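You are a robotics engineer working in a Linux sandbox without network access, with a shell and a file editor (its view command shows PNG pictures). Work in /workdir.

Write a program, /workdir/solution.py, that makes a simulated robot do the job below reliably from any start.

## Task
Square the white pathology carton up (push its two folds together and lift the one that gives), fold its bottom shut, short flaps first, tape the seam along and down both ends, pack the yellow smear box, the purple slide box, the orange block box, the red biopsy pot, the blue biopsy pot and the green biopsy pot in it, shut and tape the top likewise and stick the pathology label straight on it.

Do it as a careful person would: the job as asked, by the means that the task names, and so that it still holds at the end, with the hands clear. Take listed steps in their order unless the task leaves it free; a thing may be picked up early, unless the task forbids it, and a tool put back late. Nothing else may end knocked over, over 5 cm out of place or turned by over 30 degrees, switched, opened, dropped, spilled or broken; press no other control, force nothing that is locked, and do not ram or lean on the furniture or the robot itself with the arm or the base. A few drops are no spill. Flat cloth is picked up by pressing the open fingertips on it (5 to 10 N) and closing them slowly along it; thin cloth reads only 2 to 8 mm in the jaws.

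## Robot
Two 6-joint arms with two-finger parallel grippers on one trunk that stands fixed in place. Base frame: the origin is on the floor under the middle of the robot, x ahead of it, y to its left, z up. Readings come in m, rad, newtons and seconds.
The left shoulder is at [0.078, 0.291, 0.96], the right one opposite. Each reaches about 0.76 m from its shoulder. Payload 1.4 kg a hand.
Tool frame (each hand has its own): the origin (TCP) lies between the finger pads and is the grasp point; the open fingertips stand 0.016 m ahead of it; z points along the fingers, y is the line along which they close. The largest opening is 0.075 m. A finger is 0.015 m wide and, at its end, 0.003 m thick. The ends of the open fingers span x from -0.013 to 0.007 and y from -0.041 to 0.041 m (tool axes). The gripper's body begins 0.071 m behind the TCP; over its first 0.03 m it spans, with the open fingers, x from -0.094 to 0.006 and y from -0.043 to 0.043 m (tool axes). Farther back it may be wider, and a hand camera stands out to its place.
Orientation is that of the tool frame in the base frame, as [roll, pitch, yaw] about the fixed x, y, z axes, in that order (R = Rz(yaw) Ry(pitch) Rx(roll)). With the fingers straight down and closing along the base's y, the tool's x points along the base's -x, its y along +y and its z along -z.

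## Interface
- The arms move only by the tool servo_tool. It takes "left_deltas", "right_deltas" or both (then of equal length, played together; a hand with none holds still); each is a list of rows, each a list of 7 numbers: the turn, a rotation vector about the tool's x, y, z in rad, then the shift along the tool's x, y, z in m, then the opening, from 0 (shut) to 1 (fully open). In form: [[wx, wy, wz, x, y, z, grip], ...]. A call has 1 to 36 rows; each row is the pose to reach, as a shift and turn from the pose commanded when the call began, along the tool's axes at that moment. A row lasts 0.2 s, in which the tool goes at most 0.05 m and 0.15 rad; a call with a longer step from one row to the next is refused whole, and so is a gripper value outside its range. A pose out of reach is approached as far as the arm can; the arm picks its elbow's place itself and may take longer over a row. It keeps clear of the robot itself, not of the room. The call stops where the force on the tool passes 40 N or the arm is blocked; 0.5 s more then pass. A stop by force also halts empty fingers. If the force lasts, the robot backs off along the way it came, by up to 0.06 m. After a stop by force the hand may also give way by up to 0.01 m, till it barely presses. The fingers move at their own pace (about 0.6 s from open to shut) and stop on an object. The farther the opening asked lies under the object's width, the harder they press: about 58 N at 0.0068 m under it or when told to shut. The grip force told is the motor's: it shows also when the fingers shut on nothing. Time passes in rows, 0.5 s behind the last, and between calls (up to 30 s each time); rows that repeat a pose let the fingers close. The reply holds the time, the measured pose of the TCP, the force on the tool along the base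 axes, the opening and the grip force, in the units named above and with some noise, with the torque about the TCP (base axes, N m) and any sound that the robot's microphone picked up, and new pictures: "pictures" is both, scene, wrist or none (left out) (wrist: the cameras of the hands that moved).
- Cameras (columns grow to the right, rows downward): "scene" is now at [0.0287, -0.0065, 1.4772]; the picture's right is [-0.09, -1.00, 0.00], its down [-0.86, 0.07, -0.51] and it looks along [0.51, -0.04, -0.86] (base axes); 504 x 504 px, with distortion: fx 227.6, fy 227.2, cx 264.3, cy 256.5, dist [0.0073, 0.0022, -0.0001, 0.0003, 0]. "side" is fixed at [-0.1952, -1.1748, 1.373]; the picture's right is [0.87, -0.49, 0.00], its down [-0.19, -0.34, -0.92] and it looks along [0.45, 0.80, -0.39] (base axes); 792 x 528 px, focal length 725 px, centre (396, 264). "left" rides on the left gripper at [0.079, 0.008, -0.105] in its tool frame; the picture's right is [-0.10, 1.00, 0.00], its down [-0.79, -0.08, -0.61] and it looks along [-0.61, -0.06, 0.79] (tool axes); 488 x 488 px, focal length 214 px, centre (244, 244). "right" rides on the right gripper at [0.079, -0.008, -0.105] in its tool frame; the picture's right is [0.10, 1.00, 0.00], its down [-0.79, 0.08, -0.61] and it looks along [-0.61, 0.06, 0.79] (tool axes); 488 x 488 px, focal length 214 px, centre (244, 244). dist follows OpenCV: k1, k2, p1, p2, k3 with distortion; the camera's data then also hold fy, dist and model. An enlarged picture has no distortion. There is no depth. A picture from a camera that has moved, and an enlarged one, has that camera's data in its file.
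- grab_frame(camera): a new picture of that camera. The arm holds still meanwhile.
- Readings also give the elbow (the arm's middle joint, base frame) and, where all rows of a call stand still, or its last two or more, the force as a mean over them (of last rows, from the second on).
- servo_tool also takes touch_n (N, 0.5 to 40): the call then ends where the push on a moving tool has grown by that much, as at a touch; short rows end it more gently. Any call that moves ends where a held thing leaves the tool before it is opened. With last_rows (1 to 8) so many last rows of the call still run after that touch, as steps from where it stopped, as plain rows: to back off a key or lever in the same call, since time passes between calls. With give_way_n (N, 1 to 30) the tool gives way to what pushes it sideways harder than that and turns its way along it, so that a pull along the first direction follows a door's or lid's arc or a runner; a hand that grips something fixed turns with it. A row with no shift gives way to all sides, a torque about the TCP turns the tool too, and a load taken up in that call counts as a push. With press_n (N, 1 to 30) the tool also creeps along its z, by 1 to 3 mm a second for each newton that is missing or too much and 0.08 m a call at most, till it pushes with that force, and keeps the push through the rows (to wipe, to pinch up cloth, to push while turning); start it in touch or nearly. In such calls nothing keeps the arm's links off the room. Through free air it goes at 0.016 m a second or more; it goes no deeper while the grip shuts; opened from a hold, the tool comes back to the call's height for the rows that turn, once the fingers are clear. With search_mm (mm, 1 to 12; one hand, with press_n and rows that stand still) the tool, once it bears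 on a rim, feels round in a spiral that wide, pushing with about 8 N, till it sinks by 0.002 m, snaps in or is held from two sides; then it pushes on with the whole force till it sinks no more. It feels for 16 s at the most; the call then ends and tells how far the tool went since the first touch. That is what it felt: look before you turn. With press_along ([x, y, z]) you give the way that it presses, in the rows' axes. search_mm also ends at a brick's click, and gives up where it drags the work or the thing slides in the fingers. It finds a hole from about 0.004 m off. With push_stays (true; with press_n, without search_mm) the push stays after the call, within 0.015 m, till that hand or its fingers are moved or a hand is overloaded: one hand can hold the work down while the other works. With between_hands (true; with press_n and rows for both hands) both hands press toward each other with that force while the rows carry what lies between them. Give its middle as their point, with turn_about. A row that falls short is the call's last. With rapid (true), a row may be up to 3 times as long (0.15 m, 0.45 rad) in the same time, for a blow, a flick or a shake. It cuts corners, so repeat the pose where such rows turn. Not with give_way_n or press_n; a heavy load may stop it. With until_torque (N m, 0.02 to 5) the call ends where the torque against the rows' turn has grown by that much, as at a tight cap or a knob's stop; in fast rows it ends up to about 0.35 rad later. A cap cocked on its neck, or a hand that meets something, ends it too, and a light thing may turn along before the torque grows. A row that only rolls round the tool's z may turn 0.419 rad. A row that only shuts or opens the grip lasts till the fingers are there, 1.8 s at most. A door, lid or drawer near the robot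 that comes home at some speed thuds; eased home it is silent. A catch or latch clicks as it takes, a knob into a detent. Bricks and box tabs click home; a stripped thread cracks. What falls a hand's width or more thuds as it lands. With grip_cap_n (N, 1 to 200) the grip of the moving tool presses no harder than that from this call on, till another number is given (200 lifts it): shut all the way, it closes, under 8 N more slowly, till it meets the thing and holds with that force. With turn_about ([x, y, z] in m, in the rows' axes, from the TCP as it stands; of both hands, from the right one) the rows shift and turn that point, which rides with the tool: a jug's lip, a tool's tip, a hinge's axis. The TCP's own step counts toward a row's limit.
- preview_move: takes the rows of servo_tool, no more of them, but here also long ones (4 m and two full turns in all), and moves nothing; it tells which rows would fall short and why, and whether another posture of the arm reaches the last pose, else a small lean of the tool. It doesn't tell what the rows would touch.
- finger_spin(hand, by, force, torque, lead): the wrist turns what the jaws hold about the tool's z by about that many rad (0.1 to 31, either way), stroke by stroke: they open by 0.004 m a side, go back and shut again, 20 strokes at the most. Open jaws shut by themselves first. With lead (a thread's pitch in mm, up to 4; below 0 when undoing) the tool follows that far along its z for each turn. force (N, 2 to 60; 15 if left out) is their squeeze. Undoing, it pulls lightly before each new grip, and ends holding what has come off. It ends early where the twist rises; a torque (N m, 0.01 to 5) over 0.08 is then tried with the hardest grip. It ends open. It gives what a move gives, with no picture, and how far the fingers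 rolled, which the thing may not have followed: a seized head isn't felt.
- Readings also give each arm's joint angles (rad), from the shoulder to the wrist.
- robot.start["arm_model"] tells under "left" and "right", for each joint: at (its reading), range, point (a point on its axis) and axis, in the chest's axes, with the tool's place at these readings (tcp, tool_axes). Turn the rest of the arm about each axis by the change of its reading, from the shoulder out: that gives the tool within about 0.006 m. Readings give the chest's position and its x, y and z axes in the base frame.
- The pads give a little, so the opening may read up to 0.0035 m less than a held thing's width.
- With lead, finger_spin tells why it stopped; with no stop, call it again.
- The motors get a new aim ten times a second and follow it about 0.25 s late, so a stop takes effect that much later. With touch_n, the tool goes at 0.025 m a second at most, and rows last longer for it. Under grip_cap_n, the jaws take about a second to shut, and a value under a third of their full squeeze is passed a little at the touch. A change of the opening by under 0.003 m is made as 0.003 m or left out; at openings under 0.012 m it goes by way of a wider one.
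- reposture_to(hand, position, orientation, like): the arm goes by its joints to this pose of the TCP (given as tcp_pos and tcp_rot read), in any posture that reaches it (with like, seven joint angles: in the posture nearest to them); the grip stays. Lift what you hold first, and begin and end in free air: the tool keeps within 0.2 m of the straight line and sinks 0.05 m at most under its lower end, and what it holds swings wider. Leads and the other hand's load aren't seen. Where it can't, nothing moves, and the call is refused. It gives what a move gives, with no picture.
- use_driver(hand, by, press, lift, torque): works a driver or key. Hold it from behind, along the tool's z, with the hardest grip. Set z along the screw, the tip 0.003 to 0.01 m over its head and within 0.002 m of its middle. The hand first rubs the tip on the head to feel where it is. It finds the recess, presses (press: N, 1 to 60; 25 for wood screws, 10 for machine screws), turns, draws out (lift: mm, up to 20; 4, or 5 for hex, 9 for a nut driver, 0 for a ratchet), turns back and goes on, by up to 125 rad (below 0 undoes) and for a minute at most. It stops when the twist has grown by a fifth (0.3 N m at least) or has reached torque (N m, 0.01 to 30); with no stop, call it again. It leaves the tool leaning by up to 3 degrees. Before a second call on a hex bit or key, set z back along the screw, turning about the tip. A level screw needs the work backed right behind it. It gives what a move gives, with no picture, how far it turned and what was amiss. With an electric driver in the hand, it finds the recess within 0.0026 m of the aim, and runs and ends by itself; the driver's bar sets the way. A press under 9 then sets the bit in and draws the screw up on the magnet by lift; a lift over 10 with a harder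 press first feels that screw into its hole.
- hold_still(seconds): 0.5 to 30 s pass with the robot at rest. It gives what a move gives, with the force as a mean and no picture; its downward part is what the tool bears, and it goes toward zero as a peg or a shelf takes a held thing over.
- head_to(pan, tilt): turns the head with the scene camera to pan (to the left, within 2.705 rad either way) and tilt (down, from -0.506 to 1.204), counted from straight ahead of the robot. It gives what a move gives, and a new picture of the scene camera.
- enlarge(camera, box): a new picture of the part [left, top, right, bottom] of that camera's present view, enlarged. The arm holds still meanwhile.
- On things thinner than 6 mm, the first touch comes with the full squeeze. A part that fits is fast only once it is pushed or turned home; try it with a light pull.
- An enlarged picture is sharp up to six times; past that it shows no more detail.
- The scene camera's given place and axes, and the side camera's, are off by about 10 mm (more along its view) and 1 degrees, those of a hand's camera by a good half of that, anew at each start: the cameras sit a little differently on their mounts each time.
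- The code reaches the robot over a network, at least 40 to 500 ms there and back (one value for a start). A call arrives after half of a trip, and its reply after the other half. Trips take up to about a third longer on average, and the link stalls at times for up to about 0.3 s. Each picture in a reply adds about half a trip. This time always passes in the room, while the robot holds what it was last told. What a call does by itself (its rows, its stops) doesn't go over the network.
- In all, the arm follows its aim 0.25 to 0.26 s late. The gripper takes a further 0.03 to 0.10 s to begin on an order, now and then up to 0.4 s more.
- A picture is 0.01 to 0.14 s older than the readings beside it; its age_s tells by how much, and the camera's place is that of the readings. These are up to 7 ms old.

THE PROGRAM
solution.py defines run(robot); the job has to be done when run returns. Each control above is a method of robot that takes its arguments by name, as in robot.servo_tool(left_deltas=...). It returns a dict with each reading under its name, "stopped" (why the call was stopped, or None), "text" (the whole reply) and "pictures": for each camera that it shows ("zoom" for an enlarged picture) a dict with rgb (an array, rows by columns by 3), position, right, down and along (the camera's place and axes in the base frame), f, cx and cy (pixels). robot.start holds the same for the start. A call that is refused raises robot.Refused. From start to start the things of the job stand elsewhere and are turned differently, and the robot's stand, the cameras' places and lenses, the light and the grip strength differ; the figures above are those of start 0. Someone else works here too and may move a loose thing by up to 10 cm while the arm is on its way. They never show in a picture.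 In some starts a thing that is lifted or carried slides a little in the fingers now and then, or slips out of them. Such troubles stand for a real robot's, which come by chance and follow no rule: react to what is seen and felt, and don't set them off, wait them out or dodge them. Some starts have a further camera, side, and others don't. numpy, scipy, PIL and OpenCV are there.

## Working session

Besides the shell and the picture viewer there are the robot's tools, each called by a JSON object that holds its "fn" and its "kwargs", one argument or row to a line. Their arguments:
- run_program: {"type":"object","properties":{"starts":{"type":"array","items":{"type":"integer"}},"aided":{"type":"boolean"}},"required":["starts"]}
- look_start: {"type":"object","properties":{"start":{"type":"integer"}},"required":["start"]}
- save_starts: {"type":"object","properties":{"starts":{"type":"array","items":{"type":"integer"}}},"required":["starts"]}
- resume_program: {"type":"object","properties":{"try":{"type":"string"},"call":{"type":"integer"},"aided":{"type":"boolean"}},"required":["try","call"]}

Start 0 reads:
time: 0.0
left_tcp_pos: [0.2871, 0.1745, 1.0047]
left_tcp_rot: [3.142, 0.016, 3.133]
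left_force: [-0.1, 0.7, -0.4]
left_ft_torque: [0.01, -0.02, -0.01]
left_gripper_width: 0.075
left_grip_force: 0.1
left_joint angles: [0.438, 0.093, 0.0, 1.628, 1.408, 1.576, 0.429]
left_elbow: [0.0999, 0.281, 1.2229]
right_tcp_pos: [0.2703, -0.0477, 0.9548]
right_tcp_rot: [3.14, 0.019, -3.122]
right_force: [-0.7, 0.2, -0.5]
right_ft_torque: [-0.01, -0.02, -0.02]
right_gripper_width: 0.075
right_grip_force: 0.1
right_joint angles: [0.789, 0.321, 0.0, 1.548, 1.257, 1.583, 0.77]
right_elbow: [0.133, -0.227, 1.2109]
chest position: [0.0001, -0.0001, 0.96]
chest axes: [[1.0, 0.0, 0.0], [0.0, 1.0, 0.0], [0.0, 0.0, 1.0]]
head pan, tilt: [-0.087, 1.038]
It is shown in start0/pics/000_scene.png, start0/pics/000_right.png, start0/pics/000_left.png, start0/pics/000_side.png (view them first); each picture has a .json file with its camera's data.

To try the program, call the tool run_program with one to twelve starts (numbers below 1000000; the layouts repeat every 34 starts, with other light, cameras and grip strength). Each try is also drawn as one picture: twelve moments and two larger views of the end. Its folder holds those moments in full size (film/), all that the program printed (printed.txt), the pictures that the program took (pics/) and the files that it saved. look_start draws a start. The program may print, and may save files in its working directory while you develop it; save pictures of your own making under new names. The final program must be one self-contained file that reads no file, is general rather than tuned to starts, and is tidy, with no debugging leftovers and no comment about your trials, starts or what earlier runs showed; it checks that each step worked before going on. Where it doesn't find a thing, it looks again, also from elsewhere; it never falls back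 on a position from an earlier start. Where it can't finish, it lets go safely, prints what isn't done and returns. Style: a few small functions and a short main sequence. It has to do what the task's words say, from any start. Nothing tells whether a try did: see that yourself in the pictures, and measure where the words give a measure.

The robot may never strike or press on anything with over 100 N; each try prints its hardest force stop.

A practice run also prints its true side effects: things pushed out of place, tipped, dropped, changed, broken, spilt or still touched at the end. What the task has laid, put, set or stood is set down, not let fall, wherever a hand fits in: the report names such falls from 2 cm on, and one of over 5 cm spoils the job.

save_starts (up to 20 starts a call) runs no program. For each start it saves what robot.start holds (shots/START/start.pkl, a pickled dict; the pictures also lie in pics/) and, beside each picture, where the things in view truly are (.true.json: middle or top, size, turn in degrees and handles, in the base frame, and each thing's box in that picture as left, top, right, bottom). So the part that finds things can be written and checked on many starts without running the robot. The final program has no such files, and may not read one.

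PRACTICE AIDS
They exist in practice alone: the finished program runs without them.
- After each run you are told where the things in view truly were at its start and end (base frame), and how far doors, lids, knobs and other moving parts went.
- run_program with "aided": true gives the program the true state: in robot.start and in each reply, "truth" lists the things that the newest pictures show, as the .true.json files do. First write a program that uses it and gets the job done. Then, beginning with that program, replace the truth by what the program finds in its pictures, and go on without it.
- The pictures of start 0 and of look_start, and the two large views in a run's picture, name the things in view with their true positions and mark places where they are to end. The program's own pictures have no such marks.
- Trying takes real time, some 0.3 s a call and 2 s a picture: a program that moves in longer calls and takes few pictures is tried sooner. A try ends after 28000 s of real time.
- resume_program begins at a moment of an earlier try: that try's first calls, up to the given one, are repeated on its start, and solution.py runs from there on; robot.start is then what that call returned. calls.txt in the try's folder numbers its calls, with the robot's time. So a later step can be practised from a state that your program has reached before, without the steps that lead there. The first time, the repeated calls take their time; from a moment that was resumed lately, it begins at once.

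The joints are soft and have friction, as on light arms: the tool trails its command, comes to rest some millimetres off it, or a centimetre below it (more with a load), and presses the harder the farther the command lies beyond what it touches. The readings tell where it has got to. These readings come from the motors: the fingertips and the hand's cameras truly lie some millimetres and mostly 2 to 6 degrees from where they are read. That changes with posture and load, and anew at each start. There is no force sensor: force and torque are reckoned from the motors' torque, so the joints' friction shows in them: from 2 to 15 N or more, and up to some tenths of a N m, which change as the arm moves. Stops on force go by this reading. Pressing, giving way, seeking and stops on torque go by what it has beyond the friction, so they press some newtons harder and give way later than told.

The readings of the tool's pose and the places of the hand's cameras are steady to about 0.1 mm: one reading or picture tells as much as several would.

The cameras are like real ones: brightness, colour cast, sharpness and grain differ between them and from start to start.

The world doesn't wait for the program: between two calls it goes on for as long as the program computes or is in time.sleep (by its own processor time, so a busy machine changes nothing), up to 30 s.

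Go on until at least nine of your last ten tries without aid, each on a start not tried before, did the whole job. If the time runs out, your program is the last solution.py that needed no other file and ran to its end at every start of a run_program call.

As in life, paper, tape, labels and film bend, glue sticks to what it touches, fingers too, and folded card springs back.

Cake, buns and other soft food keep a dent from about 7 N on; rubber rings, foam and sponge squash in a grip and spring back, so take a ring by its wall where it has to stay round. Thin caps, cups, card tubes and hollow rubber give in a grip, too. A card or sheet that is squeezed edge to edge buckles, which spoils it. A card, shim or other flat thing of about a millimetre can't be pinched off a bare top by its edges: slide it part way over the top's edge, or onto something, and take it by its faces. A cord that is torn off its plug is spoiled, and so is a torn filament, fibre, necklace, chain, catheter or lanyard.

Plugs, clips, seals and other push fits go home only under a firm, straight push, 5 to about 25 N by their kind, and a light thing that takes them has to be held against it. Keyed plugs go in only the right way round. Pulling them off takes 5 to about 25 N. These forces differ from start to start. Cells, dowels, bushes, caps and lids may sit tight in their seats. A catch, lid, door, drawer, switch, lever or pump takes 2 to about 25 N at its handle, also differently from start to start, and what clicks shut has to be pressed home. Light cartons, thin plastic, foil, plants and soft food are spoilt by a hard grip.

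```bash
cd /workdir; ls -laR . | head -60; cat start0/pics/*.json | head -150; nproc; free -g
```

```text
.:
total 16
drwxr-xr-x  4 agent agent 4096 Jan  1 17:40 .
drwxr-xr-x 22 root  root  4096 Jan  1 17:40 ..
drwxr-xr-x  2 agent agent 4096 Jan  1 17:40 pics
drwxr-xr-x  3 agent agent 4096 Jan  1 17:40 start0

./pics:
total 8
drwxr-xr-x 2 agent agent 4096 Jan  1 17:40 .
drwxr-xr-x 4 agent agent 4096 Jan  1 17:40 ..

./start0:
total 12
drwxr-xr-x 3 agent agent 4096 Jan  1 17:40 .
drwxr-xr-x 4 agent agent 4096 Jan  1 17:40 ..
drwxr-xr-x 2 agent agent 4096 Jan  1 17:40 pics

./start0/pics:
total 1660
drwxr-xr-x 2 agent agent   4096 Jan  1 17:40 .
drwxr-xr-x 3 agent agent   4096 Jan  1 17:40 ..
-rw-r--r-- 1 agent agent    196 Jan  1  1970 000_left.json
-rw-r--r-- 1 agent agent 294820 Jan  1  1970 000_left.png
-rw-r--r-- 1 agent agent    199 Jan  1  1970 000_right.json
-rw-r--r-- 1 agent agent 352643 Jan  1  1970 000_right.png
-rw-r--r-- 1 agent agent    276 Jan  1  1970 000_scene.json
-rw-r--r-- 1 agent agent 340332 Jan  1  1970 000_scene.png
-rw-r--r-- 1 agent agent    196 Jan  1  1970 000_side.json
-rw-r--r-- 1 agent agent 676111 Jan  1  1970 000_side.png
{"position": [0.2058, 0.1832, 1.1089], "right": [0.1066, 0.9943, 0.0], "down": [0.7766, -0.0833, 0.6244], "along": [0.6209, -0.0666, -0.7811], "f": 213.6, "cx": 244.0, "cy": 244.0, "age_s": 0.052}{"position": [0.1896, -0.0575, 1.0581], "right": [-0.117, 0.9932, -0.0024], "down": [0.7725, 0.0925, 0.6282], "along": [0.6241, 0.0718, -0.7781], "f": 213.6, "cx": 244.0, "cy": 244.0, "age_s": 0.044}{"position": [0.0287, -0.0065, 1.4772], "right": [-0.087, -0.9962, 0.0], "down": [-0.858, 0.0749, -0.5081], "along": [0.5062, -0.0442, -0.8613], "f": 227.6, "cx": 264.3, "cy": 256.5, "fy": 227.2, "dist": [0.0073, 0.0022, -0.0001, 0.0003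, 0], "model": "radial", "age_s": 0.044}{"position": [-0.1952, -1.1748, 1.373], "right": [0.8717, -0.49, 0.0], "down": [-0.1906, -0.3391, -0.9212], "along": [0.4514, 0.8031, -0.389], "f": 725.3, "cx": 396.0, "cy": 264.0, "age_s": 0.113}2
               total        used        free      shared  buff/cache   available
Mem:               3           0           3           0           0           3
Swap:              0           0           0
```

View /workdir/start0/pics/000_scene.png

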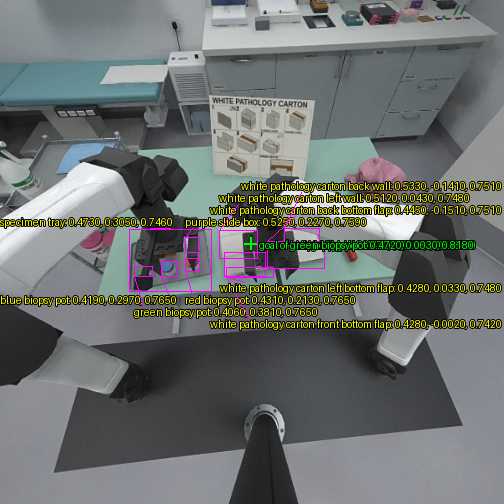

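View /workdir/start0/pics/000_side.png

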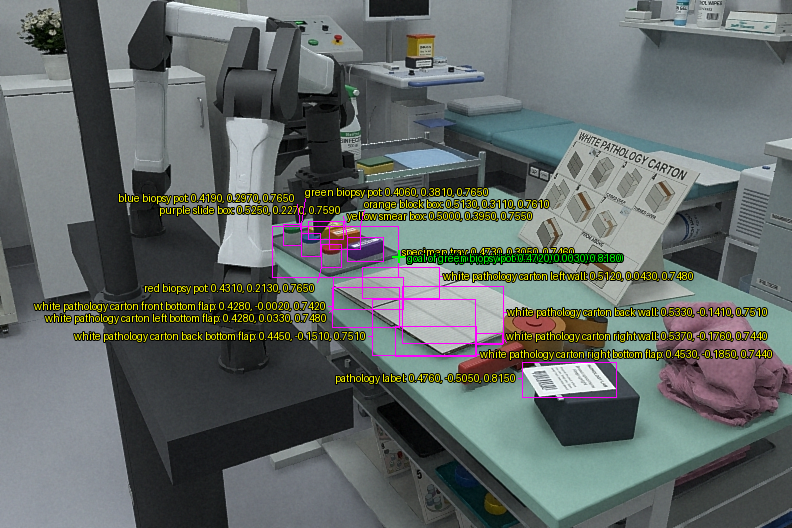

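View /workdir/start0/pics/000_left.png

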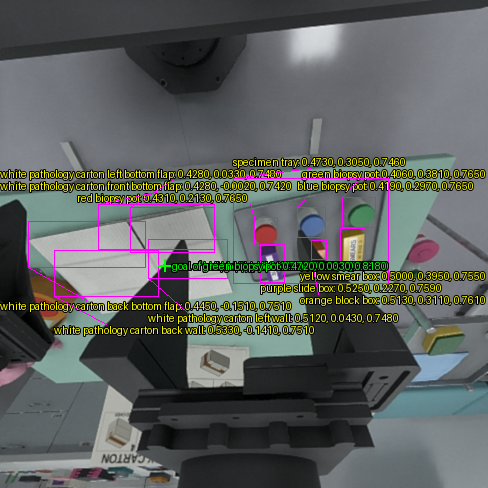

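View /workdir/start0/pics/000_right.png

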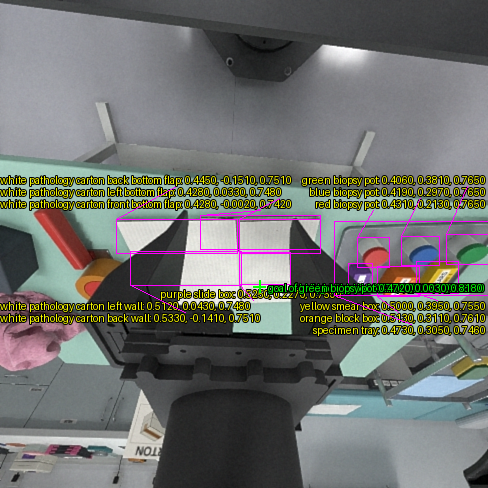

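{"fn": "save_starts", "kwargs": {
  "starts": [0,1,2,3,4,5,6,7,8,9,10,11,12,13,14,15,16,17,18,19]
}}

```text
shots/0: start.pkl, pics/000_scene.true.json, pics/000_right.true.json, pics/000_left.true.json, pics/000_side.true.json
shots/1: start.pkl, pics/000_scene.true.json, pics/000_right.true.json, pics/000_left.true.json, pics/000_side.true.json
shots/2: start.pkl, pics/000_scene.true.json, pics/000_right.true.json, pics/000_left.true.json, pics/000_side.true.json
shots/3: start.pkl, pics/000_scene.true.json, pics/000_right.true.json, pics/000_left.true.json, pics/000_side.true.json
shots/4: start.pkl, pics/000_scene.true.json, pics/000_right.true.json, pics/000_left.true.json, pics/000_side.true.json
shots/5: start.pkl, pics/000_scene.true.json, pics/000_right.true.json, pics/000_left.true.json, pics/000_side.true.json
shots/6: start.pkl, pics/000_scene.true.json, pics/000_right.true.json, pics/000_left.true.json, pics/000_side.true.json
shots/7: start.pkl, pics/000_scene.true.json, pics/000_right.true.json, pics/000_left.true.json, pics/000_side.true.json
shots/8: start.pkl, pics/000_scene.true.json, pics/000_right.true.json, pics/000_left.true.json, pics/000_side.true.json
shots/9: start.pkl, pics/000_scene.true.json, pics/000_right.true.json, pics/000_left.true.json, pics/000_side.true.json
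shots/10: start.pkl, pics/000_scene.true.json, pics/000_right.true.json, pics/000_left.true.json, pics/000_side.true.json
shots/11: start.pkl, pics/000_scene.true.json, pics/000_right.true.json, pics/000_left.true.json, pics/000_side.true.json
shots/12: start.pkl, pics/000_scene.true.json, pics/000_right.true.json, pics/000_left.true.json, pics/000_side.true.json
shots/13: start.pkl, pics/000_scene.true.json, pics/000_right.true.json, pics/000_left.true.json, pics/000_side.true.json
shots/14: start.pkl, pics/000_scene.true.json, pics/000_right.true.json, pics/000_left.true.json, pics/000_side.true.json
shots/15: start.pkl, pics/000_scene.true.json, pics/000_right.true.json, pics/000_left.true.json, pics/000_side.true.json
shots/16: start.pkl, pics/000_scene.true.json, pics/000_right.true.json, pics/000_left.true.json, pics/000_side.true.json
shots/17: start.pkl, pics/000_scene.true.json, pics/000_right.true.json, pics/000_left.true.json, pics/000_side.true.json
shots/18: start.pkl, pics/000_scene.true.json, pics/000_right.true.json, pics/000_left.true.json, pics/000_side.true.json
shots/19: start.pkl, pics/000_scene.true.json, pics/000_right.true.json, pics/000_left.true.json, pics/000_side.true.json
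```

```bash
cd /workdir; ls -R shots | head -40; python3 -c "
import sys; print(sys.version)
import numpy, scipy, cv2, PIL; print(numpy.__version__, scipy.__version__, cv2.__version__, PIL.__version__)"; pip list 2>/dev/null
```

```text
shots:
0
1
10
11
12
13
14
15
16
17
18
19
2
3
4
5
6
7
8
9

shots/0:
pics
start.pkl

shots/0/pics:
000_left.json
000_left.png
000_left.true.json
000_right.json
000_right.png
000_right.true.json
000_scene.json
000_scene.png
000_scene.true.json
000_side.json
000_side.png
000_side.true.json

3.13.15 (main, Aug  5 2026, 12:25:43) [GCC 15.3.0]
2.3.5 1.16.1 4.12.0 12.3.0
```

```bash
cd /workdir; for c in scene side left right; do echo $c; cat shots/0/pics/000_$c.true.json; echo; done; python3 -c "
import pickle
s=pickle.load(open('shots/0/start.pkl','rb'))
for k,v in s.items():
    if k=='pictures': print(k,{a:{x:(y if x!='rgb' else y.shape) for x,y in b.items()} for a,b in v.items()})
    else: print(k,v)
"
```

```text
scene
{"time_s": 0.0, "things": [{"name": "yellow smear box", "centre": [0.5, 0.395, 0.755], "size": [0.08, 0.04, 0.022], "yaw": -170.0, "tilt": 0, "foot_top_z": [0.744, 0.766]}, {"name": "white pathology carton inside", "top": [0.472, 0.003, 0.818], "size": [0.208, 0.138], "yaw": -83.0}, {"name": "purple slide box", "centre": [0.525, 0.227, 0.759], "size": [0.082, 0.034, 0.03], "yaw": -169.0, "tilt": 0, "foot_top_z": [0.744, 0.774], "box": [185, 237, 199, 252]}, {"name": "orange block box", "centre": [0.513, 0.311, 0.761], "size": [0.062, 0.046, 0.034], "yaw": -175.0, "tilt": 0, "foot_top_z": [0.744, 0.778]}, {"name": "red biopsy pot", "centre": [0.431, 0.213, 0.765], "size": [0.042, 0.042, 0.042], "yaw": -172.0, "tilt": 0, "foot_top_z": [0.744, 0.786], "box": [185, 258, 199, 271]}, {"name": "blue biopsy pot", "centre": [0.419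, 0.297, 0.765], "size": [0.042, 0.042, 0.042], "yaw": -172.0, "tilt": 0, "foot_top_z": [0.744, 0.786], "box": [161, 261, 176, 276]}, {"name": "green biopsy pot", "centre": [0.406, 0.381, 0.765], "size": [0.042, 0.042, 0.042], "yaw": -172.0, "tilt": 0, "foot_top_z": [0.744, 0.786], "box": [134, 266, 152, 276]}, {"name": "pathology label", "centre": [0.476, -0.505, 0.815], "size": [0.076, 0.114, 0.0], "yaw": -110.0, "tilt": 0, "foot_top_z": [0.814, 0.816]}, {"name": "white pathology carton front bottom flap", "centre": [0.428, -0.002, 0.742], "handles": [[0.394, 0.03, 0.742]], "moves": "turns", "axis": [-0.11, 0.99, 0.0], "pivot": [0.466, 0.002, 0.742], "now": 0.0, "shut_open": [90.0, 0.0], "box": [226, 267, 273, 277]}, {"name": "white pathology carton left bottom flap", "centre": [0.428, 0.033, 0.748], "handles": [[0.401, 0.006, 0.749]], "moves": "turns", "axis": [0.11, -0.99, 0.03], "pivot": [0.466, 0.038, 0.748], "now": 0.0, "shut_open": [90.0, 0.0], "box": [224, 252, 265, 276]}, {"name": "white pathology carton back bottom flap", "centre": [0.445, -0.151, 0.751], "handles": [[0.42, -0.19, 0.751]], "moves": "turns", "axis": [0.11, -0.99, 0.0], "pivot": [0.483, -0.147, 0.751], "now": 0.0, "shut_open": [90.0, 0.0], "box": [267, 241, 324, 268]}, {"name": "white pathology carton right bottom flap", "centre": [0.453, -0.185, 0.744], "handles": [[0.421, -0.165, 0.744]], "moves": "turns", "axis": [-0.11, 0.99, -0.03], "pivot": [0.491, -0.181, 0.744], "now": -0.0, "shut_open": [90.0, 0.0]}, {"name": "white pathology carton left wall", "centre": [0.512, 0.043, 0.748], "moves": "turns", "axis": [-0.99, -0.11, 0.0], "pivot": [0.521, -0.032, 0.749], "now": 2.0, "shut_open": [90.0, 0.0], "box": [219, 230, 257, 258]}, {"name": "specimen tray", "centre": [0.473, 0.305, 0.746], "size":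 [0.2, 0.28, 0.012], "yaw": -172.0, "tilt": 0, "foot_top_z": [0.74, 0.752], "box": [129, 229, 211, 291]}, {"name": "white pathology carton back wall", "centre": [0.533, -0.141, 0.751], "moves": "turns", "axis": [-0.99, -0.11, 0.0], "pivot": [0.546, -0.25, 0.749], "now": 178.0, "shut_open": [90.0, 0.0], "box": [284, 228, 319, 245]}, {"name": "white pathology carton right wall", "centre": [0.537, -0.176, 0.744], "moves": "turns", "axis": [-0.99, -0.11, 0.0], "pivot": [0.529, -0.101, 0.743], "now": 2.0, "shut_open": [90.0, 0.0]}]}
side
{"time_s": 0.0, "things": [{"name": "yellow smear box", "centre": [0.5, 0.395, 0.755], "size": [0.08, 0.04, 0.022], "yaw": -170.0, "tilt": 0, "foot_top_z": [0.744, 0.766], "box": [308, 221, 343, 239]}, {"name": "white pathology carton inside", "top": [0.472, 0.003, 0.818], "size": [0.208, 0.138], "yaw": -83.0}, {"name": "purple slide box", "centre": [0.525, 0.227, 0.759], "size": [0.082, 0.034, 0.03], "yaw": -169.0, "tilt": 0, "foot_top_z": [0.744, 0.774], "box": [347, 237, 383, 261]}, {"name": "orange block box", "centre": [0.513, 0.311, 0.761], "size": [0.062, 0.046, 0.034], "yaw": -175.0, "tilt": 0, "foot_top_z": [0.744, 0.778], "box": [329, 226, 360, 249]}, {"name": "red biopsy pot", "centre": [0.431, 0.213, 0.765], "size": [0.042, 0.042, 0.042], "yaw": -172.0, "tilt": 0, "foot_top_z": [0.744, 0.786], "box": [321, 244, 341, 267]}, {"name": "blue biopsy pot", "centre": [0.419, 0.297, 0.765], "size": [0.042, 0.042, 0.042], "yaw": -172.0, "tilt": 0, "foot_top_z": [0.744, 0.786], "box": [301, 233, 320, 256]}, {"name": "green biopsy pot", "centre": [0.406, 0.381, 0.765], "size": [0.042, 0.042, 0.042], "yaw": -172.0, "tilt": 0, "foot_top_z": [0.744, 0.786], "box": [283, 224, 301, 245]}, {"name": "pathology label", "centre": [0.476, -0.505, 0.815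], "size": [0.076, 0.114, 0.0], "yaw": -110.0, "tilt": 0, "foot_top_z": [0.814, 0.816], "box": [522, 362, 616, 397]}, {"name": "white pathology carton front bottom flap", "centre": [0.428, -0.002, 0.742], "handles": [[0.394, 0.03, 0.742]], "moves": "turns", "axis": [-0.11, 0.99, 0.0], "pivot": [0.466, 0.002, 0.742], "now": 0.0, "shut_open": [90.0, 0.0], "box": [332, 287, 399, 327]}, {"name": "white pathology carton left bottom flap", "centre": [0.428, 0.033, 0.748], "handles": [[0.401, 0.006, 0.749]], "moves": "turns", "axis": [0.11, -0.99, 0.03], "pivot": [0.466, 0.038, 0.748], "now": 0.0, "shut_open": [90.0, 0.0], "box": [333, 277, 403, 309]}, {"name": "white pathology carton back bottom flap", "centre": [0.445, -0.151, 0.751], "handles": [[0.42, -0.19, 0.751]], "moves": "turns", "axis": [0.11, -0.99, 0.0], "pivot": [0.483, -0.147, 0.751], "now": 0.0, "shut_open": [90.0, 0.0], "box": [372, 299, 475, 355]}, {"name": "white pathology carton right bottom flap", "centre": [0.453, -0.185, 0.744], "handles": [[0.421, -0.165, 0.744]], "moves": "turns", "axis": [-0.11, 0.99, -0.03], "pivot": [0.491, -0.181, 0.744], "now": -0.0, "shut_open": [90.0, 0.0], "box": [395, 326, 476, 356]}, {"name": "white pathology carton left wall", "centre": [0.512, 0.043, 0.748], "moves": "turns", "axis": [-0.99, -0.11, 0.0], "pivot": [0.521, -0.032, 0.749], "now": 2.0, "shut_open": [90.0, 0.0], "box": [362, 267, 439, 298]}, {"name": "specimen tray", "centre": [0.473, 0.305, 0.746], "size": [0.2, 0.28, 0.012], "yaw": -172.0, "tilt": 0, "foot_top_z": [0.74, 0.752], "box": [272, 226, 398, 277]}, {"name": "white pathology carton back wall", "centre": [0.533, -0.141, 0.751], "moves": "turns", "axis": [-0.99, -0.11, 0.0], "pivot": [0.546, -0.25, 0.749], "now": 178.0, "shut_open": [90.0, 0.0], "box": [402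, 286, 503, 343]}, {"name": "white pathology carton right wall", "centre": [0.537, -0.176, 0.744], "moves": "turns", "axis": [-0.99, -0.11, 0.0], "pivot": [0.529, -0.101, 0.743], "now": 2.0, "shut_open": [90.0, 0.0], "box": [476, 333, 502, 344]}]}
left
{"time_s": 0.0, "things": [{"name": "yellow smear box", "centre": [0.5, 0.395, 0.755], "size": [0.08, 0.04, 0.022], "yaw": -170.0, "tilt": 0, "foot_top_z": [0.744, 0.766], "box": [340, 228, 365, 266]}, {"name": "white pathology carton inside", "top": [0.472, 0.003, 0.818], "size": [0.208, 0.138], "yaw": -83.0}, {"name": "purple slide box", "centre": [0.525, 0.227, 0.759], "size": [0.082, 0.034, 0.03], "yaw": -169.0, "tilt": 0, "foot_top_z": [0.744, 0.774], "box": [260, 244, 284, 282]}, {"name": "orange block box", "centre": [0.513, 0.311, 0.761], "size": [0.062, 0.046, 0.034], "yaw": -175.0, "tilt": 0, "foot_top_z": [0.744, 0.778], "box": [311, 240, 326, 259]}, {"name": "red biopsy pot", "centre": [0.431, 0.213, 0.765], "size": [0.042, 0.042, 0.042], "yaw": -172.0, "tilt": 0, "foot_top_z": [0.744, 0.786], "box": [254, 217, 277, 245]}, {"name": "blue biopsy pot", "centre": [0.419, 0.297, 0.765], "size": [0.042, 0.042, 0.042], "yaw": -172.0, "tilt": 0, "foot_top_z": [0.744, 0.786], "box": [297, 207, 325, 237]}, {"name": "green biopsy pot", "centre": [0.406, 0.381, 0.765], "size": [0.042, 0.042, 0.042], "yaw": -172.0, "tilt": 0, "foot_top_z": [0.744, 0.786], "box": [342, 197, 375, 227]}, {"name": "pathology label", "centre": [0.476, -0.505, 0.815], "size": [0.076, 0.114, 0.0], "yaw": -110.0, "tilt": 0, "foot_top_z": [0.814, 0.816]}, {"name": "white pathology carton front bottom flap", "centre": [0.428, -0.002, 0.742], "handles": [[0.394, 0.03, 0.742]], "moves": "turns", "axis": [-0.11, 0.99, 0.0], "pivot": [0.466, 0.002, 0.742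], "now": 0.0, "shut_open": [90.0, 0.0], "box": [98, 204, 214, 249]}, {"name": "white pathology carton left bottom flap", "centre": [0.428, 0.033, 0.748], "handles": [[0.401, 0.006, 0.749]], "moves": "turns", "axis": [0.11, -0.99, 0.03], "pivot": [0.466, 0.038, 0.748], "now": 0.0, "shut_open": [90.0, 0.0], "box": [130, 207, 214, 252]}, {"name": "white pathology carton back bottom flap", "centre": [0.445, -0.151, 0.751], "handles": [[0.42, -0.19, 0.751]], "moves": "turns", "axis": [0.11, -0.99, 0.0], "pivot": [0.483, -0.147, 0.751], "now": 0.0, "shut_open": [90.0, 0.0], "box": [28, 221, 145, 267]}, {"name": "white pathology carton right bottom flap", "centre": [0.453, -0.185, 0.744], "handles": [[0.421, -0.165, 0.744]], "moves": "turns", "axis": [-0.11, 0.99, -0.03], "pivot": [0.491, -0.181, 0.744], "now": -0.0, "shut_open": [90.0, 0.0]}, {"name": "white pathology carton left wall", "centre": [0.512, 0.043, 0.748], "moves": "turns", "axis": [-0.99, -0.11, 0.0], "pivot": [0.521, -0.032, 0.749], "now": 2.0, "shut_open": [90.0, 0.0], "box": [148, 239, 227, 278]}, {"name": "specimen tray", "centre": [0.473, 0.305, 0.746], "size": [0.2, 0.28, 0.012], "yaw": -172.0, "tilt": 0, "foot_top_z": [0.74, 0.752], "box": [233, 178, 388, 283]}, {"name": "white pathology carton back wall", "centre": [0.533, -0.141, 0.751], "moves": "turns", "axis": [-0.99, -0.11, 0.0], "pivot": [0.546, -0.25, 0.749], "now": 178.0, "shut_open": [90.0, 0.0], "box": [54, 250, 158, 296]}, {"name": "white pathology carton right wall", "centre": [0.537, -0.176, 0.744], "moves": "turns", "axis": [-0.99, -0.11, 0.0], "pivot": [0.529, -0.101, 0.743], "now": 2.0, "shut_open": [90.0, 0.0]}]}
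right
{"time_s": 0.0, "things": [{"name": "yellow smear box", "centre": [0.5, 0.395, 0.755], "size": [0.08, 0.04, 0.022], "yaw": -170.0, "tilt": 0, "foot_top_z": [0.744, 0.766], "box": [416, 261, 458, 293]}, {"name": "white pathology carton inside", "top": [0.472, 0.003, 0.818], "size": [0.208, 0.138], "yaw": -83.0}, {"name": "purple slide box", "centre": [0.525, 0.227, 0.759], "size": [0.082, 0.034, 0.03], "yaw": -169.0, "tilt": 0, "foot_top_z": [0.744, 0.774], "box": [348, 263, 372, 289]}, {"name": "orange block box", "centre": [0.513, 0.311, 0.761], "size": [0.062, 0.046, 0.034], "yaw": -175.0, "tilt": 0, "foot_top_z": [0.744, 0.778], "box": [377, 266, 419, 296]}, {"name": "red biopsy pot", "centre": [0.431, 0.213, 0.765], "size": [0.042, 0.042, 0.042], "yaw": -172.0, "tilt": 0, "foot_top_z": [0.744, 0.786], "box": [357, 237, 389, 267]}, {"name": "blue biopsy pot", "centre": [0.419, 0.297, 0.765], "size": [0.042, 0.042, 0.042], "yaw": -172.0, "tilt": 0, "foot_top_z": [0.744, 0.786], "box": [401, 236, 439, 265]}, {"name": "green biopsy pot", "centre": [0.406, 0.381, 0.765], "size": [0.042, 0.042, 0.042], "yaw": -172.0, "tilt": 0, "foot_top_z": [0.744, 0.786], "box": [446, 234, 488, 264]}, {"name": "pathology label", "centre": [0.476, -0.505, 0.815], "size": [0.076, 0.114, 0.0], "yaw": -110.0, "tilt": 0, "foot_top_z": [0.814, 0.816]}, {"name": "white pathology carton front bottom flap", "centre": [0.428, -0.002, 0.742], "handles": [[0.394, 0.03, 0.742]], "moves": "turns", "axis": [-0.11, 0.99, 0.0], "pivot": [0.466, 0.002, 0.742], "now": 0.0, "shut_open": [90.0, 0.0], "box": [200, 215, 320, 249]}, {"name": "white pathology carton left bottom flap", "centre": [0.428, 0.033, 0.748], "handles": [[0.401, 0.006, 0.749]], "moves": "turns", "axis": [0.11, -0.99, 0.03], "pivot":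 [0.466, 0.038, 0.748], "now": 0.0, "shut_open": [90.0, 0.0], "box": [239, 219, 320, 253]}, {"name": "white pathology carton back bottom flap", "centre": [0.445, -0.151, 0.751], "handles": [[0.42, -0.19, 0.751]], "moves": "turns", "axis": [0.11, -0.99, 0.0], "pivot": [0.483, -0.147, 0.751], "now": 0.0, "shut_open": [90.0, 0.0], "box": [116, 219, 237, 253]}, {"name": "white pathology carton right bottom flap", "centre": [0.453, -0.185, 0.744], "handles": [[0.421, -0.165, 0.744]], "moves": "turns", "axis": [-0.11, 0.99, -0.03], "pivot": [0.491, -0.181, 0.744], "now": -0.0, "shut_open": [90.0, 0.0]}, {"name": "white pathology carton left wall", "centre": [0.512, 0.043, 0.748], "moves": "turns", "axis": [-0.99, -0.11, 0.0], "pivot": [0.521, -0.032, 0.749], "now": 2.0, "shut_open": [90.0, 0.0], "box": [239, 252, 290, 284]}, {"name": "specimen tray", "centre": [0.473, 0.305, 0.746], "size": [0.2, 0.28, 0.012], "yaw": -172.0, "tilt": 0, "foot_top_z": [0.74, 0.752], "box": [334, 221, 488, 295]}, {"name": "white pathology carton back wall", "centre": [0.533, -0.141, 0.751], "moves": "turns", "axis": [-0.99, -0.11, 0.0], "pivot": [0.546, -0.25, 0.749], "now": 178.0, "shut_open": [90.0, 0.0], "box": [130, 251, 241, 285]}, {"name": "white pathology carton right wall", "centre": [0.537, -0.176, 0.744], "moves": "turns", "axis": [-0.99, -0.11, 0.0], "pivot": [0.529, -0.101, 0.743], "now": 2.0, "shut_open": [90.0, 0.0]}]}
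stopped None
text time: 0.0
left_tcp_pos: [0.2871, 0.1745, 1.0047]
left_tcp_rot: [3.142, 0.016, 3.133]
left_force: [-0.1, 0.7, -0.4]
left_ft_torque: [0.01, -0.02, -0.01]
left_gripper_width: 0.075
left_grip_force: 0.1
left_joint angles: [0.438, 0.093, 0.0, 1.628, 1.408, 1.576, 0.429]
left_elbow: [0.0999, 0.281, 1.2229]
right_tcp_pos: [0.2703, -0.0477, 0.9548]
right_tcp_rot: [3.14, 0.019, -3.122]
right_force: [-0.7, 0.2, -0.5]
right_ft_torque: [-0.01, -0.02, -0.02]
right_gripper_width: 0.075
right_grip_force: 0.1
right_joint angles: [0.789, 0.321, 0.0, 1.548, 1.257, 1.583, 0.77]
right_elbow: [0.133, -0.227, 1.2109]
chest position: [0.0001, -0.0001, 0.96]
chest axes: [[1.0, 0.0, 0.0], [0.0, 1.0, 0.0], [0.0, 0.0, 1.0]]
head pan, tilt: [-0.087, 1.038]
time 0.0
left_tcp_pos [0.2871, 0.1745, 1.0047]
left_tcp_rot [3.142, 0.016, 3.133]
left_force [-0.1, 0.7, -0.4]
left_ft_torque [0.01, -0.02, -0.01]
left_gripper_width 0.075
left_grip_force 0.1
left_joint angles [0.438, 0.093, 0.0, 1.628, 1.408, 1.576, 0.429]
left_elbow [0.0999, 0.281, 1.2229]
right_tcp_pos [0.2703, -0.0477, 0.9548]
right_tcp_rot [3.14, 0.019, -3.122]
right_force [-0.7, 0.2, -0.5]
right_ft_torque [-0.01, -0.02, -0.02]
right_gripper_width 0.075
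right_grip_force 0.1
right_joint angles [0.789, 0.321, 0.0, 1.548, 1.257, 1.583, 0.77]
right_elbow [0.133, -0.227, 1.2109]
chest position [0.0001, -0.0001, 0.96]
chest axes [[1.0, 0.0, 0.0], [0.0, 1.0, 0.0], [0.0, 0.0, 1.0]]
head pan, tilt [-0.087, 1.038]
pictures {'scene': {'position': array([ 0.0287, -0.0065,  1.4772]), 'right': array([-0.087 , -0.9962,  0.    ]), 'down': array([-0.858 ,  0.0749, -0.5081]), 'along': array([ 0.5062, -0.0442, -0.8613]), 'f': 227.6, 'cx': 264.3, 'cy': 256.5, 'fy': 227.2, 'dist': array([ 0.0073,  0.0022, -0.0001,  0.0003,  0.    ]), 'model': 'radial', 'age_s': 0.044, 'rgb': (504, 504, 3)}, 'right': {'position': array([ 0.1896, -0.0575,  1.0581]), 'right': array([-0.117 ,  0.9932, -0.0024]), 'down': array([0.7725, 0.0925, 0.6282]), 'along': array([ 0.6241,  0.0718, -0.7781]), 'f': 213.6, 'cx': 244.0, 'cy': 244.0, 'age_s': 0.044, 'rgb': (488, 488, 3)}, 'left': {'position': array([0.2058, 0.1832, 1.1089]), 'right': array([0.1066, 0.9943, 0.    ]), 'down': array([ 0.7766, -0.0833,  0.6244]), 'along': array([ 0.6209, -0.0666, -0.7811]), 'f': 213.6, 'cx': 244.0, 'cy': 244.0, 'age_s': 0.052, 'rgb': (488, 488, 3)}, 'side': {'position': array([-0.1952, -1.1748,  1.373 ]), 'right': array([ 0.8717, -0.49  ,  0.    ]), 'down': array([-0.1906, -0.3391, -0.9212]), 'along': array([ 0.4514,  0.8031, -0.389 ]), 'f': 725.3, 'cx': 396.0, 'cy': 264.0, 'age_s': 0.113, 'rgb': (528, 792, 3)}}
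arm_model {'left': {'at': [0.43808, 0.09215, 0.0, 1.62804, 1.40778, 1.57673, 0.42935], 'range': [[-2.58309, 3.01942], [-1.53589, 2.05949], [0.0, 0.0], [0.03491, 3.05433], [-1.53589, 1.53589], [0.03491, 3.10669], [-2.05949, 2.05949]], 'point': [[0.06, 0.3, -0.0409], [0.0781, 0.2915, 0.0], [0.0781, 0.2915, 0.0], [0.1001, 0.2812, 0.2629], [0.3276, 0.1746, 0.2858], [0.3643, 0.1574, 0.2123], [0.329, 0.1742, 0.1765]], 'axis': [[0.0, 0.0, -1.0], [0.4243, 0.9055, 0.0], [0.0, 0.0, 0.0], [0.4243, 0.9055, 0.0], [0.4243, 0.9055, 0.0], [0.9055, -0.4242, 0.0136], [-0.0149, 0.0003, 0.9999]], 'slides': [False, False, False, False, False, False, False], 'tcp': [0.287, 0.1745, 0.0448], 'tool_axes': [[-0.9999, 0.0088, -0.0149], [0.0088, 1.0, -0.0002], [0.0149, -0.0003, -0.9999]]}, 'right': {'at': [0.78924, 0.32079, 0.0, 1.54863, 1.25716, 1.58389, 0.76969], 'range': [[-2.58309, 3.01942], [-1.53589, 2.05949], [0.0, 0.0], [0.03491, 3.05433], [-1.53589, 1.53589], [0.03491, 3.10669], [-2.05949, 2.05949]], 'point': [[0.06, -0.3, -0.0409], [0.0741, -0.2858, 0.0], [0.0741, -0.2858, 0.0], [0.1327, -0.2267, 0.2505], [0.3101, -0.048, 0.2358], [0.3387, -0.0192, 0.1624], [0.3116, -0.0471, 0.1265]], 'axis': [[0.0, 0.0, 1.0], [-0.7099, 0.7044, 0.0], [0.0, 0.0, 0.0], [-0.7099, 0.7044, 0.0], [-0.7099, 0.7044, 0.0], [-0.7043, -0.7098, -0.015], [0.0198, 0.0015, -0.9998]], 'slides': [False, False, False, False, False, False, False], 'tcp': [0.2702, -0.0478, -0.0053], 'tool_axes': [[-0.9996, -0.0195, -0.0199], [-0.0195, 0.9998, 0.0011], [0.0198, 0.0015, -0.9998]]}}
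```

{"fn": "save_starts", "kwargs": {
  "starts": [20,21,22,23,24,25,26,27,28,29,30,31,32,33]
}}

```text
shots/20: start.pkl, pics/000_scene.true.json, pics/000_right.true.json, pics/000_left.true.json, pics/000_side.true.json
shots/21: start.pkl, pics/000_scene.true.json, pics/000_right.true.json, pics/000_left.true.json, pics/000_side.true.json
shots/22: start.pkl, pics/000_scene.true.json, pics/000_right.true.json, pics/000_left.true.json, pics/000_side.true.json
shots/23: start.pkl, pics/000_scene.true.json, pics/000_right.true.json, pics/000_left.true.json, pics/000_side.true.json
shots/24: start.pkl, pics/000_scene.true.json, pics/000_right.true.json, pics/000_left.true.json, pics/000_side.true.json
shots/25: start.pkl, pics/000_scene.true.json, pics/000_right.true.json, pics/000_left.true.json, pics/000_side.true.json
shots/26: start.pkl, pics/000_scene.true.json, pics/000_right.true.json, pics/000_left.true.json, pics/000_side.true.json
shots/27: start.pkl, pics/000_scene.true.json, pics/000_right.true.json, pics/000_left.true.json, pics/000_side.true.json
shots/28: start.pkl, pics/000_scene.true.json, pics/000_right.true.json, pics/000_left.true.json, pics/000_side.true.json
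shots/29: start.pkl, pics/000_scene.true.json, pics/000_right.true.json, pics/000_left.true.json, pics/000_side.true.json
shots/30: start.pkl, pics/000_scene.true.json, pics/000_right.true.json, pics/000_left.true.json, pics/000_side.true.json
shots/31: start.pkl, pics/000_scene.true.json, pics/000_right.true.json, pics/000_left.true.json, pics/000_side.true.json
shots/32: start.pkl, pics/000_scene.true.json, pics/000_right.true.json, pics/000_left.true.json, pics/000_side.true.json
shots/33: start.pkl, pics/000_scene.true.json, pics/000_right.true.json, pics/000_left.true.json, pics/000_side.true.json
```

```bash
cd /workdir; cat > /tmp/summ.py <<'E'
import json,pickle,numpy as np
for i in range(34):
    t=json.load(open(f'shots/{i}/pics/000_scene.true.json'))['things']
    d={x['name']:x for x in t}
    for c in ['side','left','right']:
        try:
            for x in json.load(open(f'shots/{i}/pics/000_{c}.true.json'))['things']: d.setdefault(x['name'],x)
        except Exception as e: pass
    s=pickle.load(open(f'shots/{i}/start.pkl','rb'))
    ins=d['white pathology carton inside']
    lab=d.get('pathology label',{})
    tr=d.get('specimen tray',{})
    print(i,'in',ins['top'],ins['size'],ins['yaw'],'| lab',lab.get('centre'),lab.get('size'),lab.get('yaw'),'| tray',tr.get('centre'),tr.get('yaw'),list(s['pictures']),len(d))
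E
python3 /tmp/summ.py
```

```text
0 in [0.472, 0.003, 0.818] [0.208, 0.138] -83.0 | lab [0.476, -0.505, 0.815] [0.076, 0.114, 0.0] -110.0 | tray [0.473, 0.305, 0.746] -172.0 ['scene', 'right', 'left', 'side'] 16
1 in [0.44, 0.043, 0.818] [0.208, 0.138] -6.0 | lab [0.49, -0.444, 0.815] [0.076, 0.114, 0.0] -85.0 | tray None None ['scene', 'right', 'left', 'side'] 16
2 in [0.426, 0.013, 0.818] [0.208, 0.138] -79.0 | lab [0.455, -0.513, 0.815] [0.076, 0.114, 0.0] -99.0 | tray [0.435, 0.34, 0.746] 26.0 ['scene', 'right', 'left', 'side'] 16
3 in [0.404, 0.064, 0.818] [0.208, 0.138] -98.0 | lab [0.495, -0.456, 0.815] [0.076, 0.114, 0.0] -106.0 | tray None None ['scene', 'right', 'left', 'side'] 16
4 in [0.326, 0.014, 0.818] [0.208, 0.138] -93.0 | lab [0.379, -0.579, 0.815] [0.076, 0.114, 0.0] -61.0 | tray [0.418, 0.289, 0.746] 80.0 ['scene', 'right', 'left', 'side'] 16
5 in [0.407, 0.131, 0.818] [0.208, 0.138] -74.0 | lab [0.454, -0.371, 0.815] [0.076, 0.114, 0.0] -86.0 | tray [0.441, 0.508, 0.746] 147.0 ['scene', 'right', 'left', 'side'] 16
6 in [0.409, 0.061, 0.818] [0.208, 0.138] -72.0 | lab [0.416, -0.459, 0.815] [0.076, 0.114, 0.0] -75.0 | tray [0.395, 0.371, 0.746] -12.0 ['scene', 'right', 'left', 'side'] 16
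7 in [0.457, 0.122, 0.818] [0.208, 0.138] -102.0 | lab [0.527, -0.405, 0.815] [0.076, 0.114, 0.0] -90.0 | tray None None ['scene', 'right', 'left', 'side'] 16
8 in [0.414, 0.001, 0.818] [0.208, 0.138] -104.0 | lab [0.427, -0.543, 0.815] [0.076, 0.114, 0.0] -106.0 | tray None None ['scene', 'right', 'left', 'side'] 16
9 in [0.433, 0.026, 0.818] [0.208, 0.138] -83.0 | lab [0.49, -0.513, 0.815] [0.076, 0.114, 0.0] -106.0 | tray None None ['scene', 'right', 'left', 'side'] 16
10 in [0.371, 0.003, 0.818] [0.208, 0.138] -95.0 | lab [0.41, -0.512, 0.815] [0.076, 0.114, 0.0] -73.0 | tray None None ['scene', 'right', 'left', 'side'] 16
11 in [0.415, -0.03, 0.818] [0.208, 0.138] -90.0 | lab [0.464, -0.54, 0.815] [0.076, 0.114, 0.0] -90.0 | tray None None ['scene', 'right', 'left', 'side'] 16
12 in [0.401, 0.147, 0.818] [0.208, 0.138] -88.0 | lab [0.4, -0.431, 0.815] [0.076, 0.114, 0.0] -73.0 | tray [0.397, 0.445, 0.746] -87.0 ['scene', 'right', 'left', 'side'] 16
13 in [0.445, 0.024, 0.818] [0.208, 0.138] -106.0 | lab [0.485, -0.514, 0.815] [0.076, 0.114, 0.0] -101.0 | tray None None ['scene', 'right', 'left', 'side'] 16
14 in [0.427, 0.023, 0.818] [0.208, 0.138] -78.0 | lab [0.495, -0.501, 0.815] [0.076, 0.114, 0.0] -81.0 | tray None None ['scene', 'right', 'left', 'side'] 16
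15 in [0.415, 0.12, 0.818] [0.208, 0.138] -90.0 | lab [0.464, -0.39, 0.815] [0.076, 0.114, 0.0] -90.0 | tray [0.481, 0.433, 0.746] -61.0 ['scene', 'right', 'left', 'side'] 16
16 in [0.432, -0.01, 0.818] [0.208, 0.138] -103.0 | lab [0.486, -0.575, 0.815] [0.076, 0.114, 0.0] -73.0 | tray None None ['scene', 'right', 'left', 'side'] 16
17 in [0.467, 0.039, 0.818] [0.208, 0.138] -94.0 | lab [0.43, -0.52, 0.815] [0.076, 0.114, 0.0] -121.0 | tray [0.482, 0.334, 0.746] -124.0 ['scene', 'right', 'left', 'side'] 16
18 in [0.461, 0.044, 0.818] [0.208, 0.138] -78.0 | lab [0.476, -0.475, 0.815] [0.076, 0.114, 0.0] -100.0 | tray None None ['scene', 'right', 'left', 'side'] 16
19 in [0.306, 0.135, 0.818] [0.208, 0.138] -107.0 | lab [0.309, -0.401, 0.815] [0.076, 0.114, 0.0] -117.0 | tray None None ['scene', 'right', 'left', 'side'] 16
20 in [0.315, 0.17, 0.818] [0.208, 0.138] -90.0 | lab [0.364, -0.34, 0.815] [0.076, 0.114, 0.0] -90.0 | tray [0.335, 0.501, 0.746] -95.0 ['scene', 'right', 'left', 'side'] 16
21 in [0.465, 0.001, 0.818] [0.208, 0.138] -108.0 | lab [0.462, -0.538, 0.815] [0.076, 0.114, 0.0] -91.0 | tray None None ['scene', 'right', 'left', 'side'] 16
22 in [0.391, 0.002, 0.818] [0.208, 0.138] -86.0 | lab [0.463, -0.528, 0.815] [0.076, 0.114, 0.0] -91.0 | tray None None ['scene', 'right', 'left', 'side'] 16
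23 in [0.476, -0.031, 0.818] [0.208, 0.138] -91.0 | lab [0.492, -0.554, 0.815] [0.076, 0.114, 0.0] -81.0 | tray [0.53, 0.298, 0.746] -14.0 ['scene', 'right', 'left', 'side'] 16
24 in [0.442, 0.03, 0.818] [0.208, 0.138] -67.0 | lab [0.399, -0.506, 0.815] [0.076, 0.114, 0.0] -104.0 | tray None None ['scene', 'right', 'left', 'side'] 16
25 in [0.536, 0.141, 0.818] [0.208, 0.138] -123.0 | lab [0.552, -0.393, 0.815] [0.076, 0.114, 0.0] -114.0 | tray None None ['scene', 'right', 'left', 'side'] 16
26 in [0.358, 0.168, 0.818] [0.208, 0.138] -123.0 | lab [0.395, -0.444, 0.815] [0.076, 0.114, 0.0] -64.0 | tray [0.37, 0.462, 0.746] -104.0 ['scene', 'right', 'left', 'side'] 16
27 in [0.427, 0.057, 0.818] [0.208, 0.138] -72.0 | lab [0.491, -0.474, 0.815] [0.076, 0.114, 0.0] -96.0 | tray None None ['scene', 'right', 'left', 'side'] 16
28 in [0.413, 0.049, 0.818] [0.208, 0.138] -84.0 | lab [0.466, -0.449, 0.815] [0.076, 0.114, 0.0] -107.0 | tray None None ['scene', 'right', 'left', 'side'] 16
29 in [0.464, 0.011, 0.818] [0.208, 0.138] -85.0 | lab [0.537, -0.508, 0.815] [0.076, 0.114, 0.0] -103.0 | tray None None ['scene', 'right', 'left', 'side'] 16
30 in [0.34, 0.17, 0.818] [0.208, 0.138] -118.0 | lab [0.382, -0.413, 0.815] [0.076, 0.114, 0.0] -72.0 | tray [0.39, 0.472, 0.746] 159.0 ['scene', 'right', 'left', 'side'] 16
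31 in [0.375, -0.044, 0.818] [0.208, 0.138] -77.0 | lab [0.34, -0.571, 0.815] [0.076, 0.114, 0.0] -72.0 | tray [0.352, 0.309, 0.746] 22.0 ['scene', 'right', 'left', 'side'] 16
32 in [0.369, 0.14, 0.818] [0.208, 0.138] -106.0 | lab [0.399, -0.418, 0.815] [0.076, 0.114, 0.0] -82.0 | tray None None ['scene', 'right', 'left', 'side'] 16
33 in [0.503, 0.097, 0.818] [0.208, 0.138] -123.0 | lab [0.469, -0.428, 0.815] [0.076, 0.114, 0.0] -120.0 | tray None None ['scene', 'right', 'left', 'side'] 16
```

```bash
cd /workdir; mkdir -p v; python3 -c "
from PIL import Image
ims=[Image.open(f'shots/{i}/pics/000_side.png') for i in range(6)]
W,H=ims[0].size
o=Image.new('RGB',(W*2,H*3))
for k,im in enumerate(ims): o.paste(im,((k%2)*W,(k//2)*H))
o.save('v/a.png')
"
```

```text
(no output)
```

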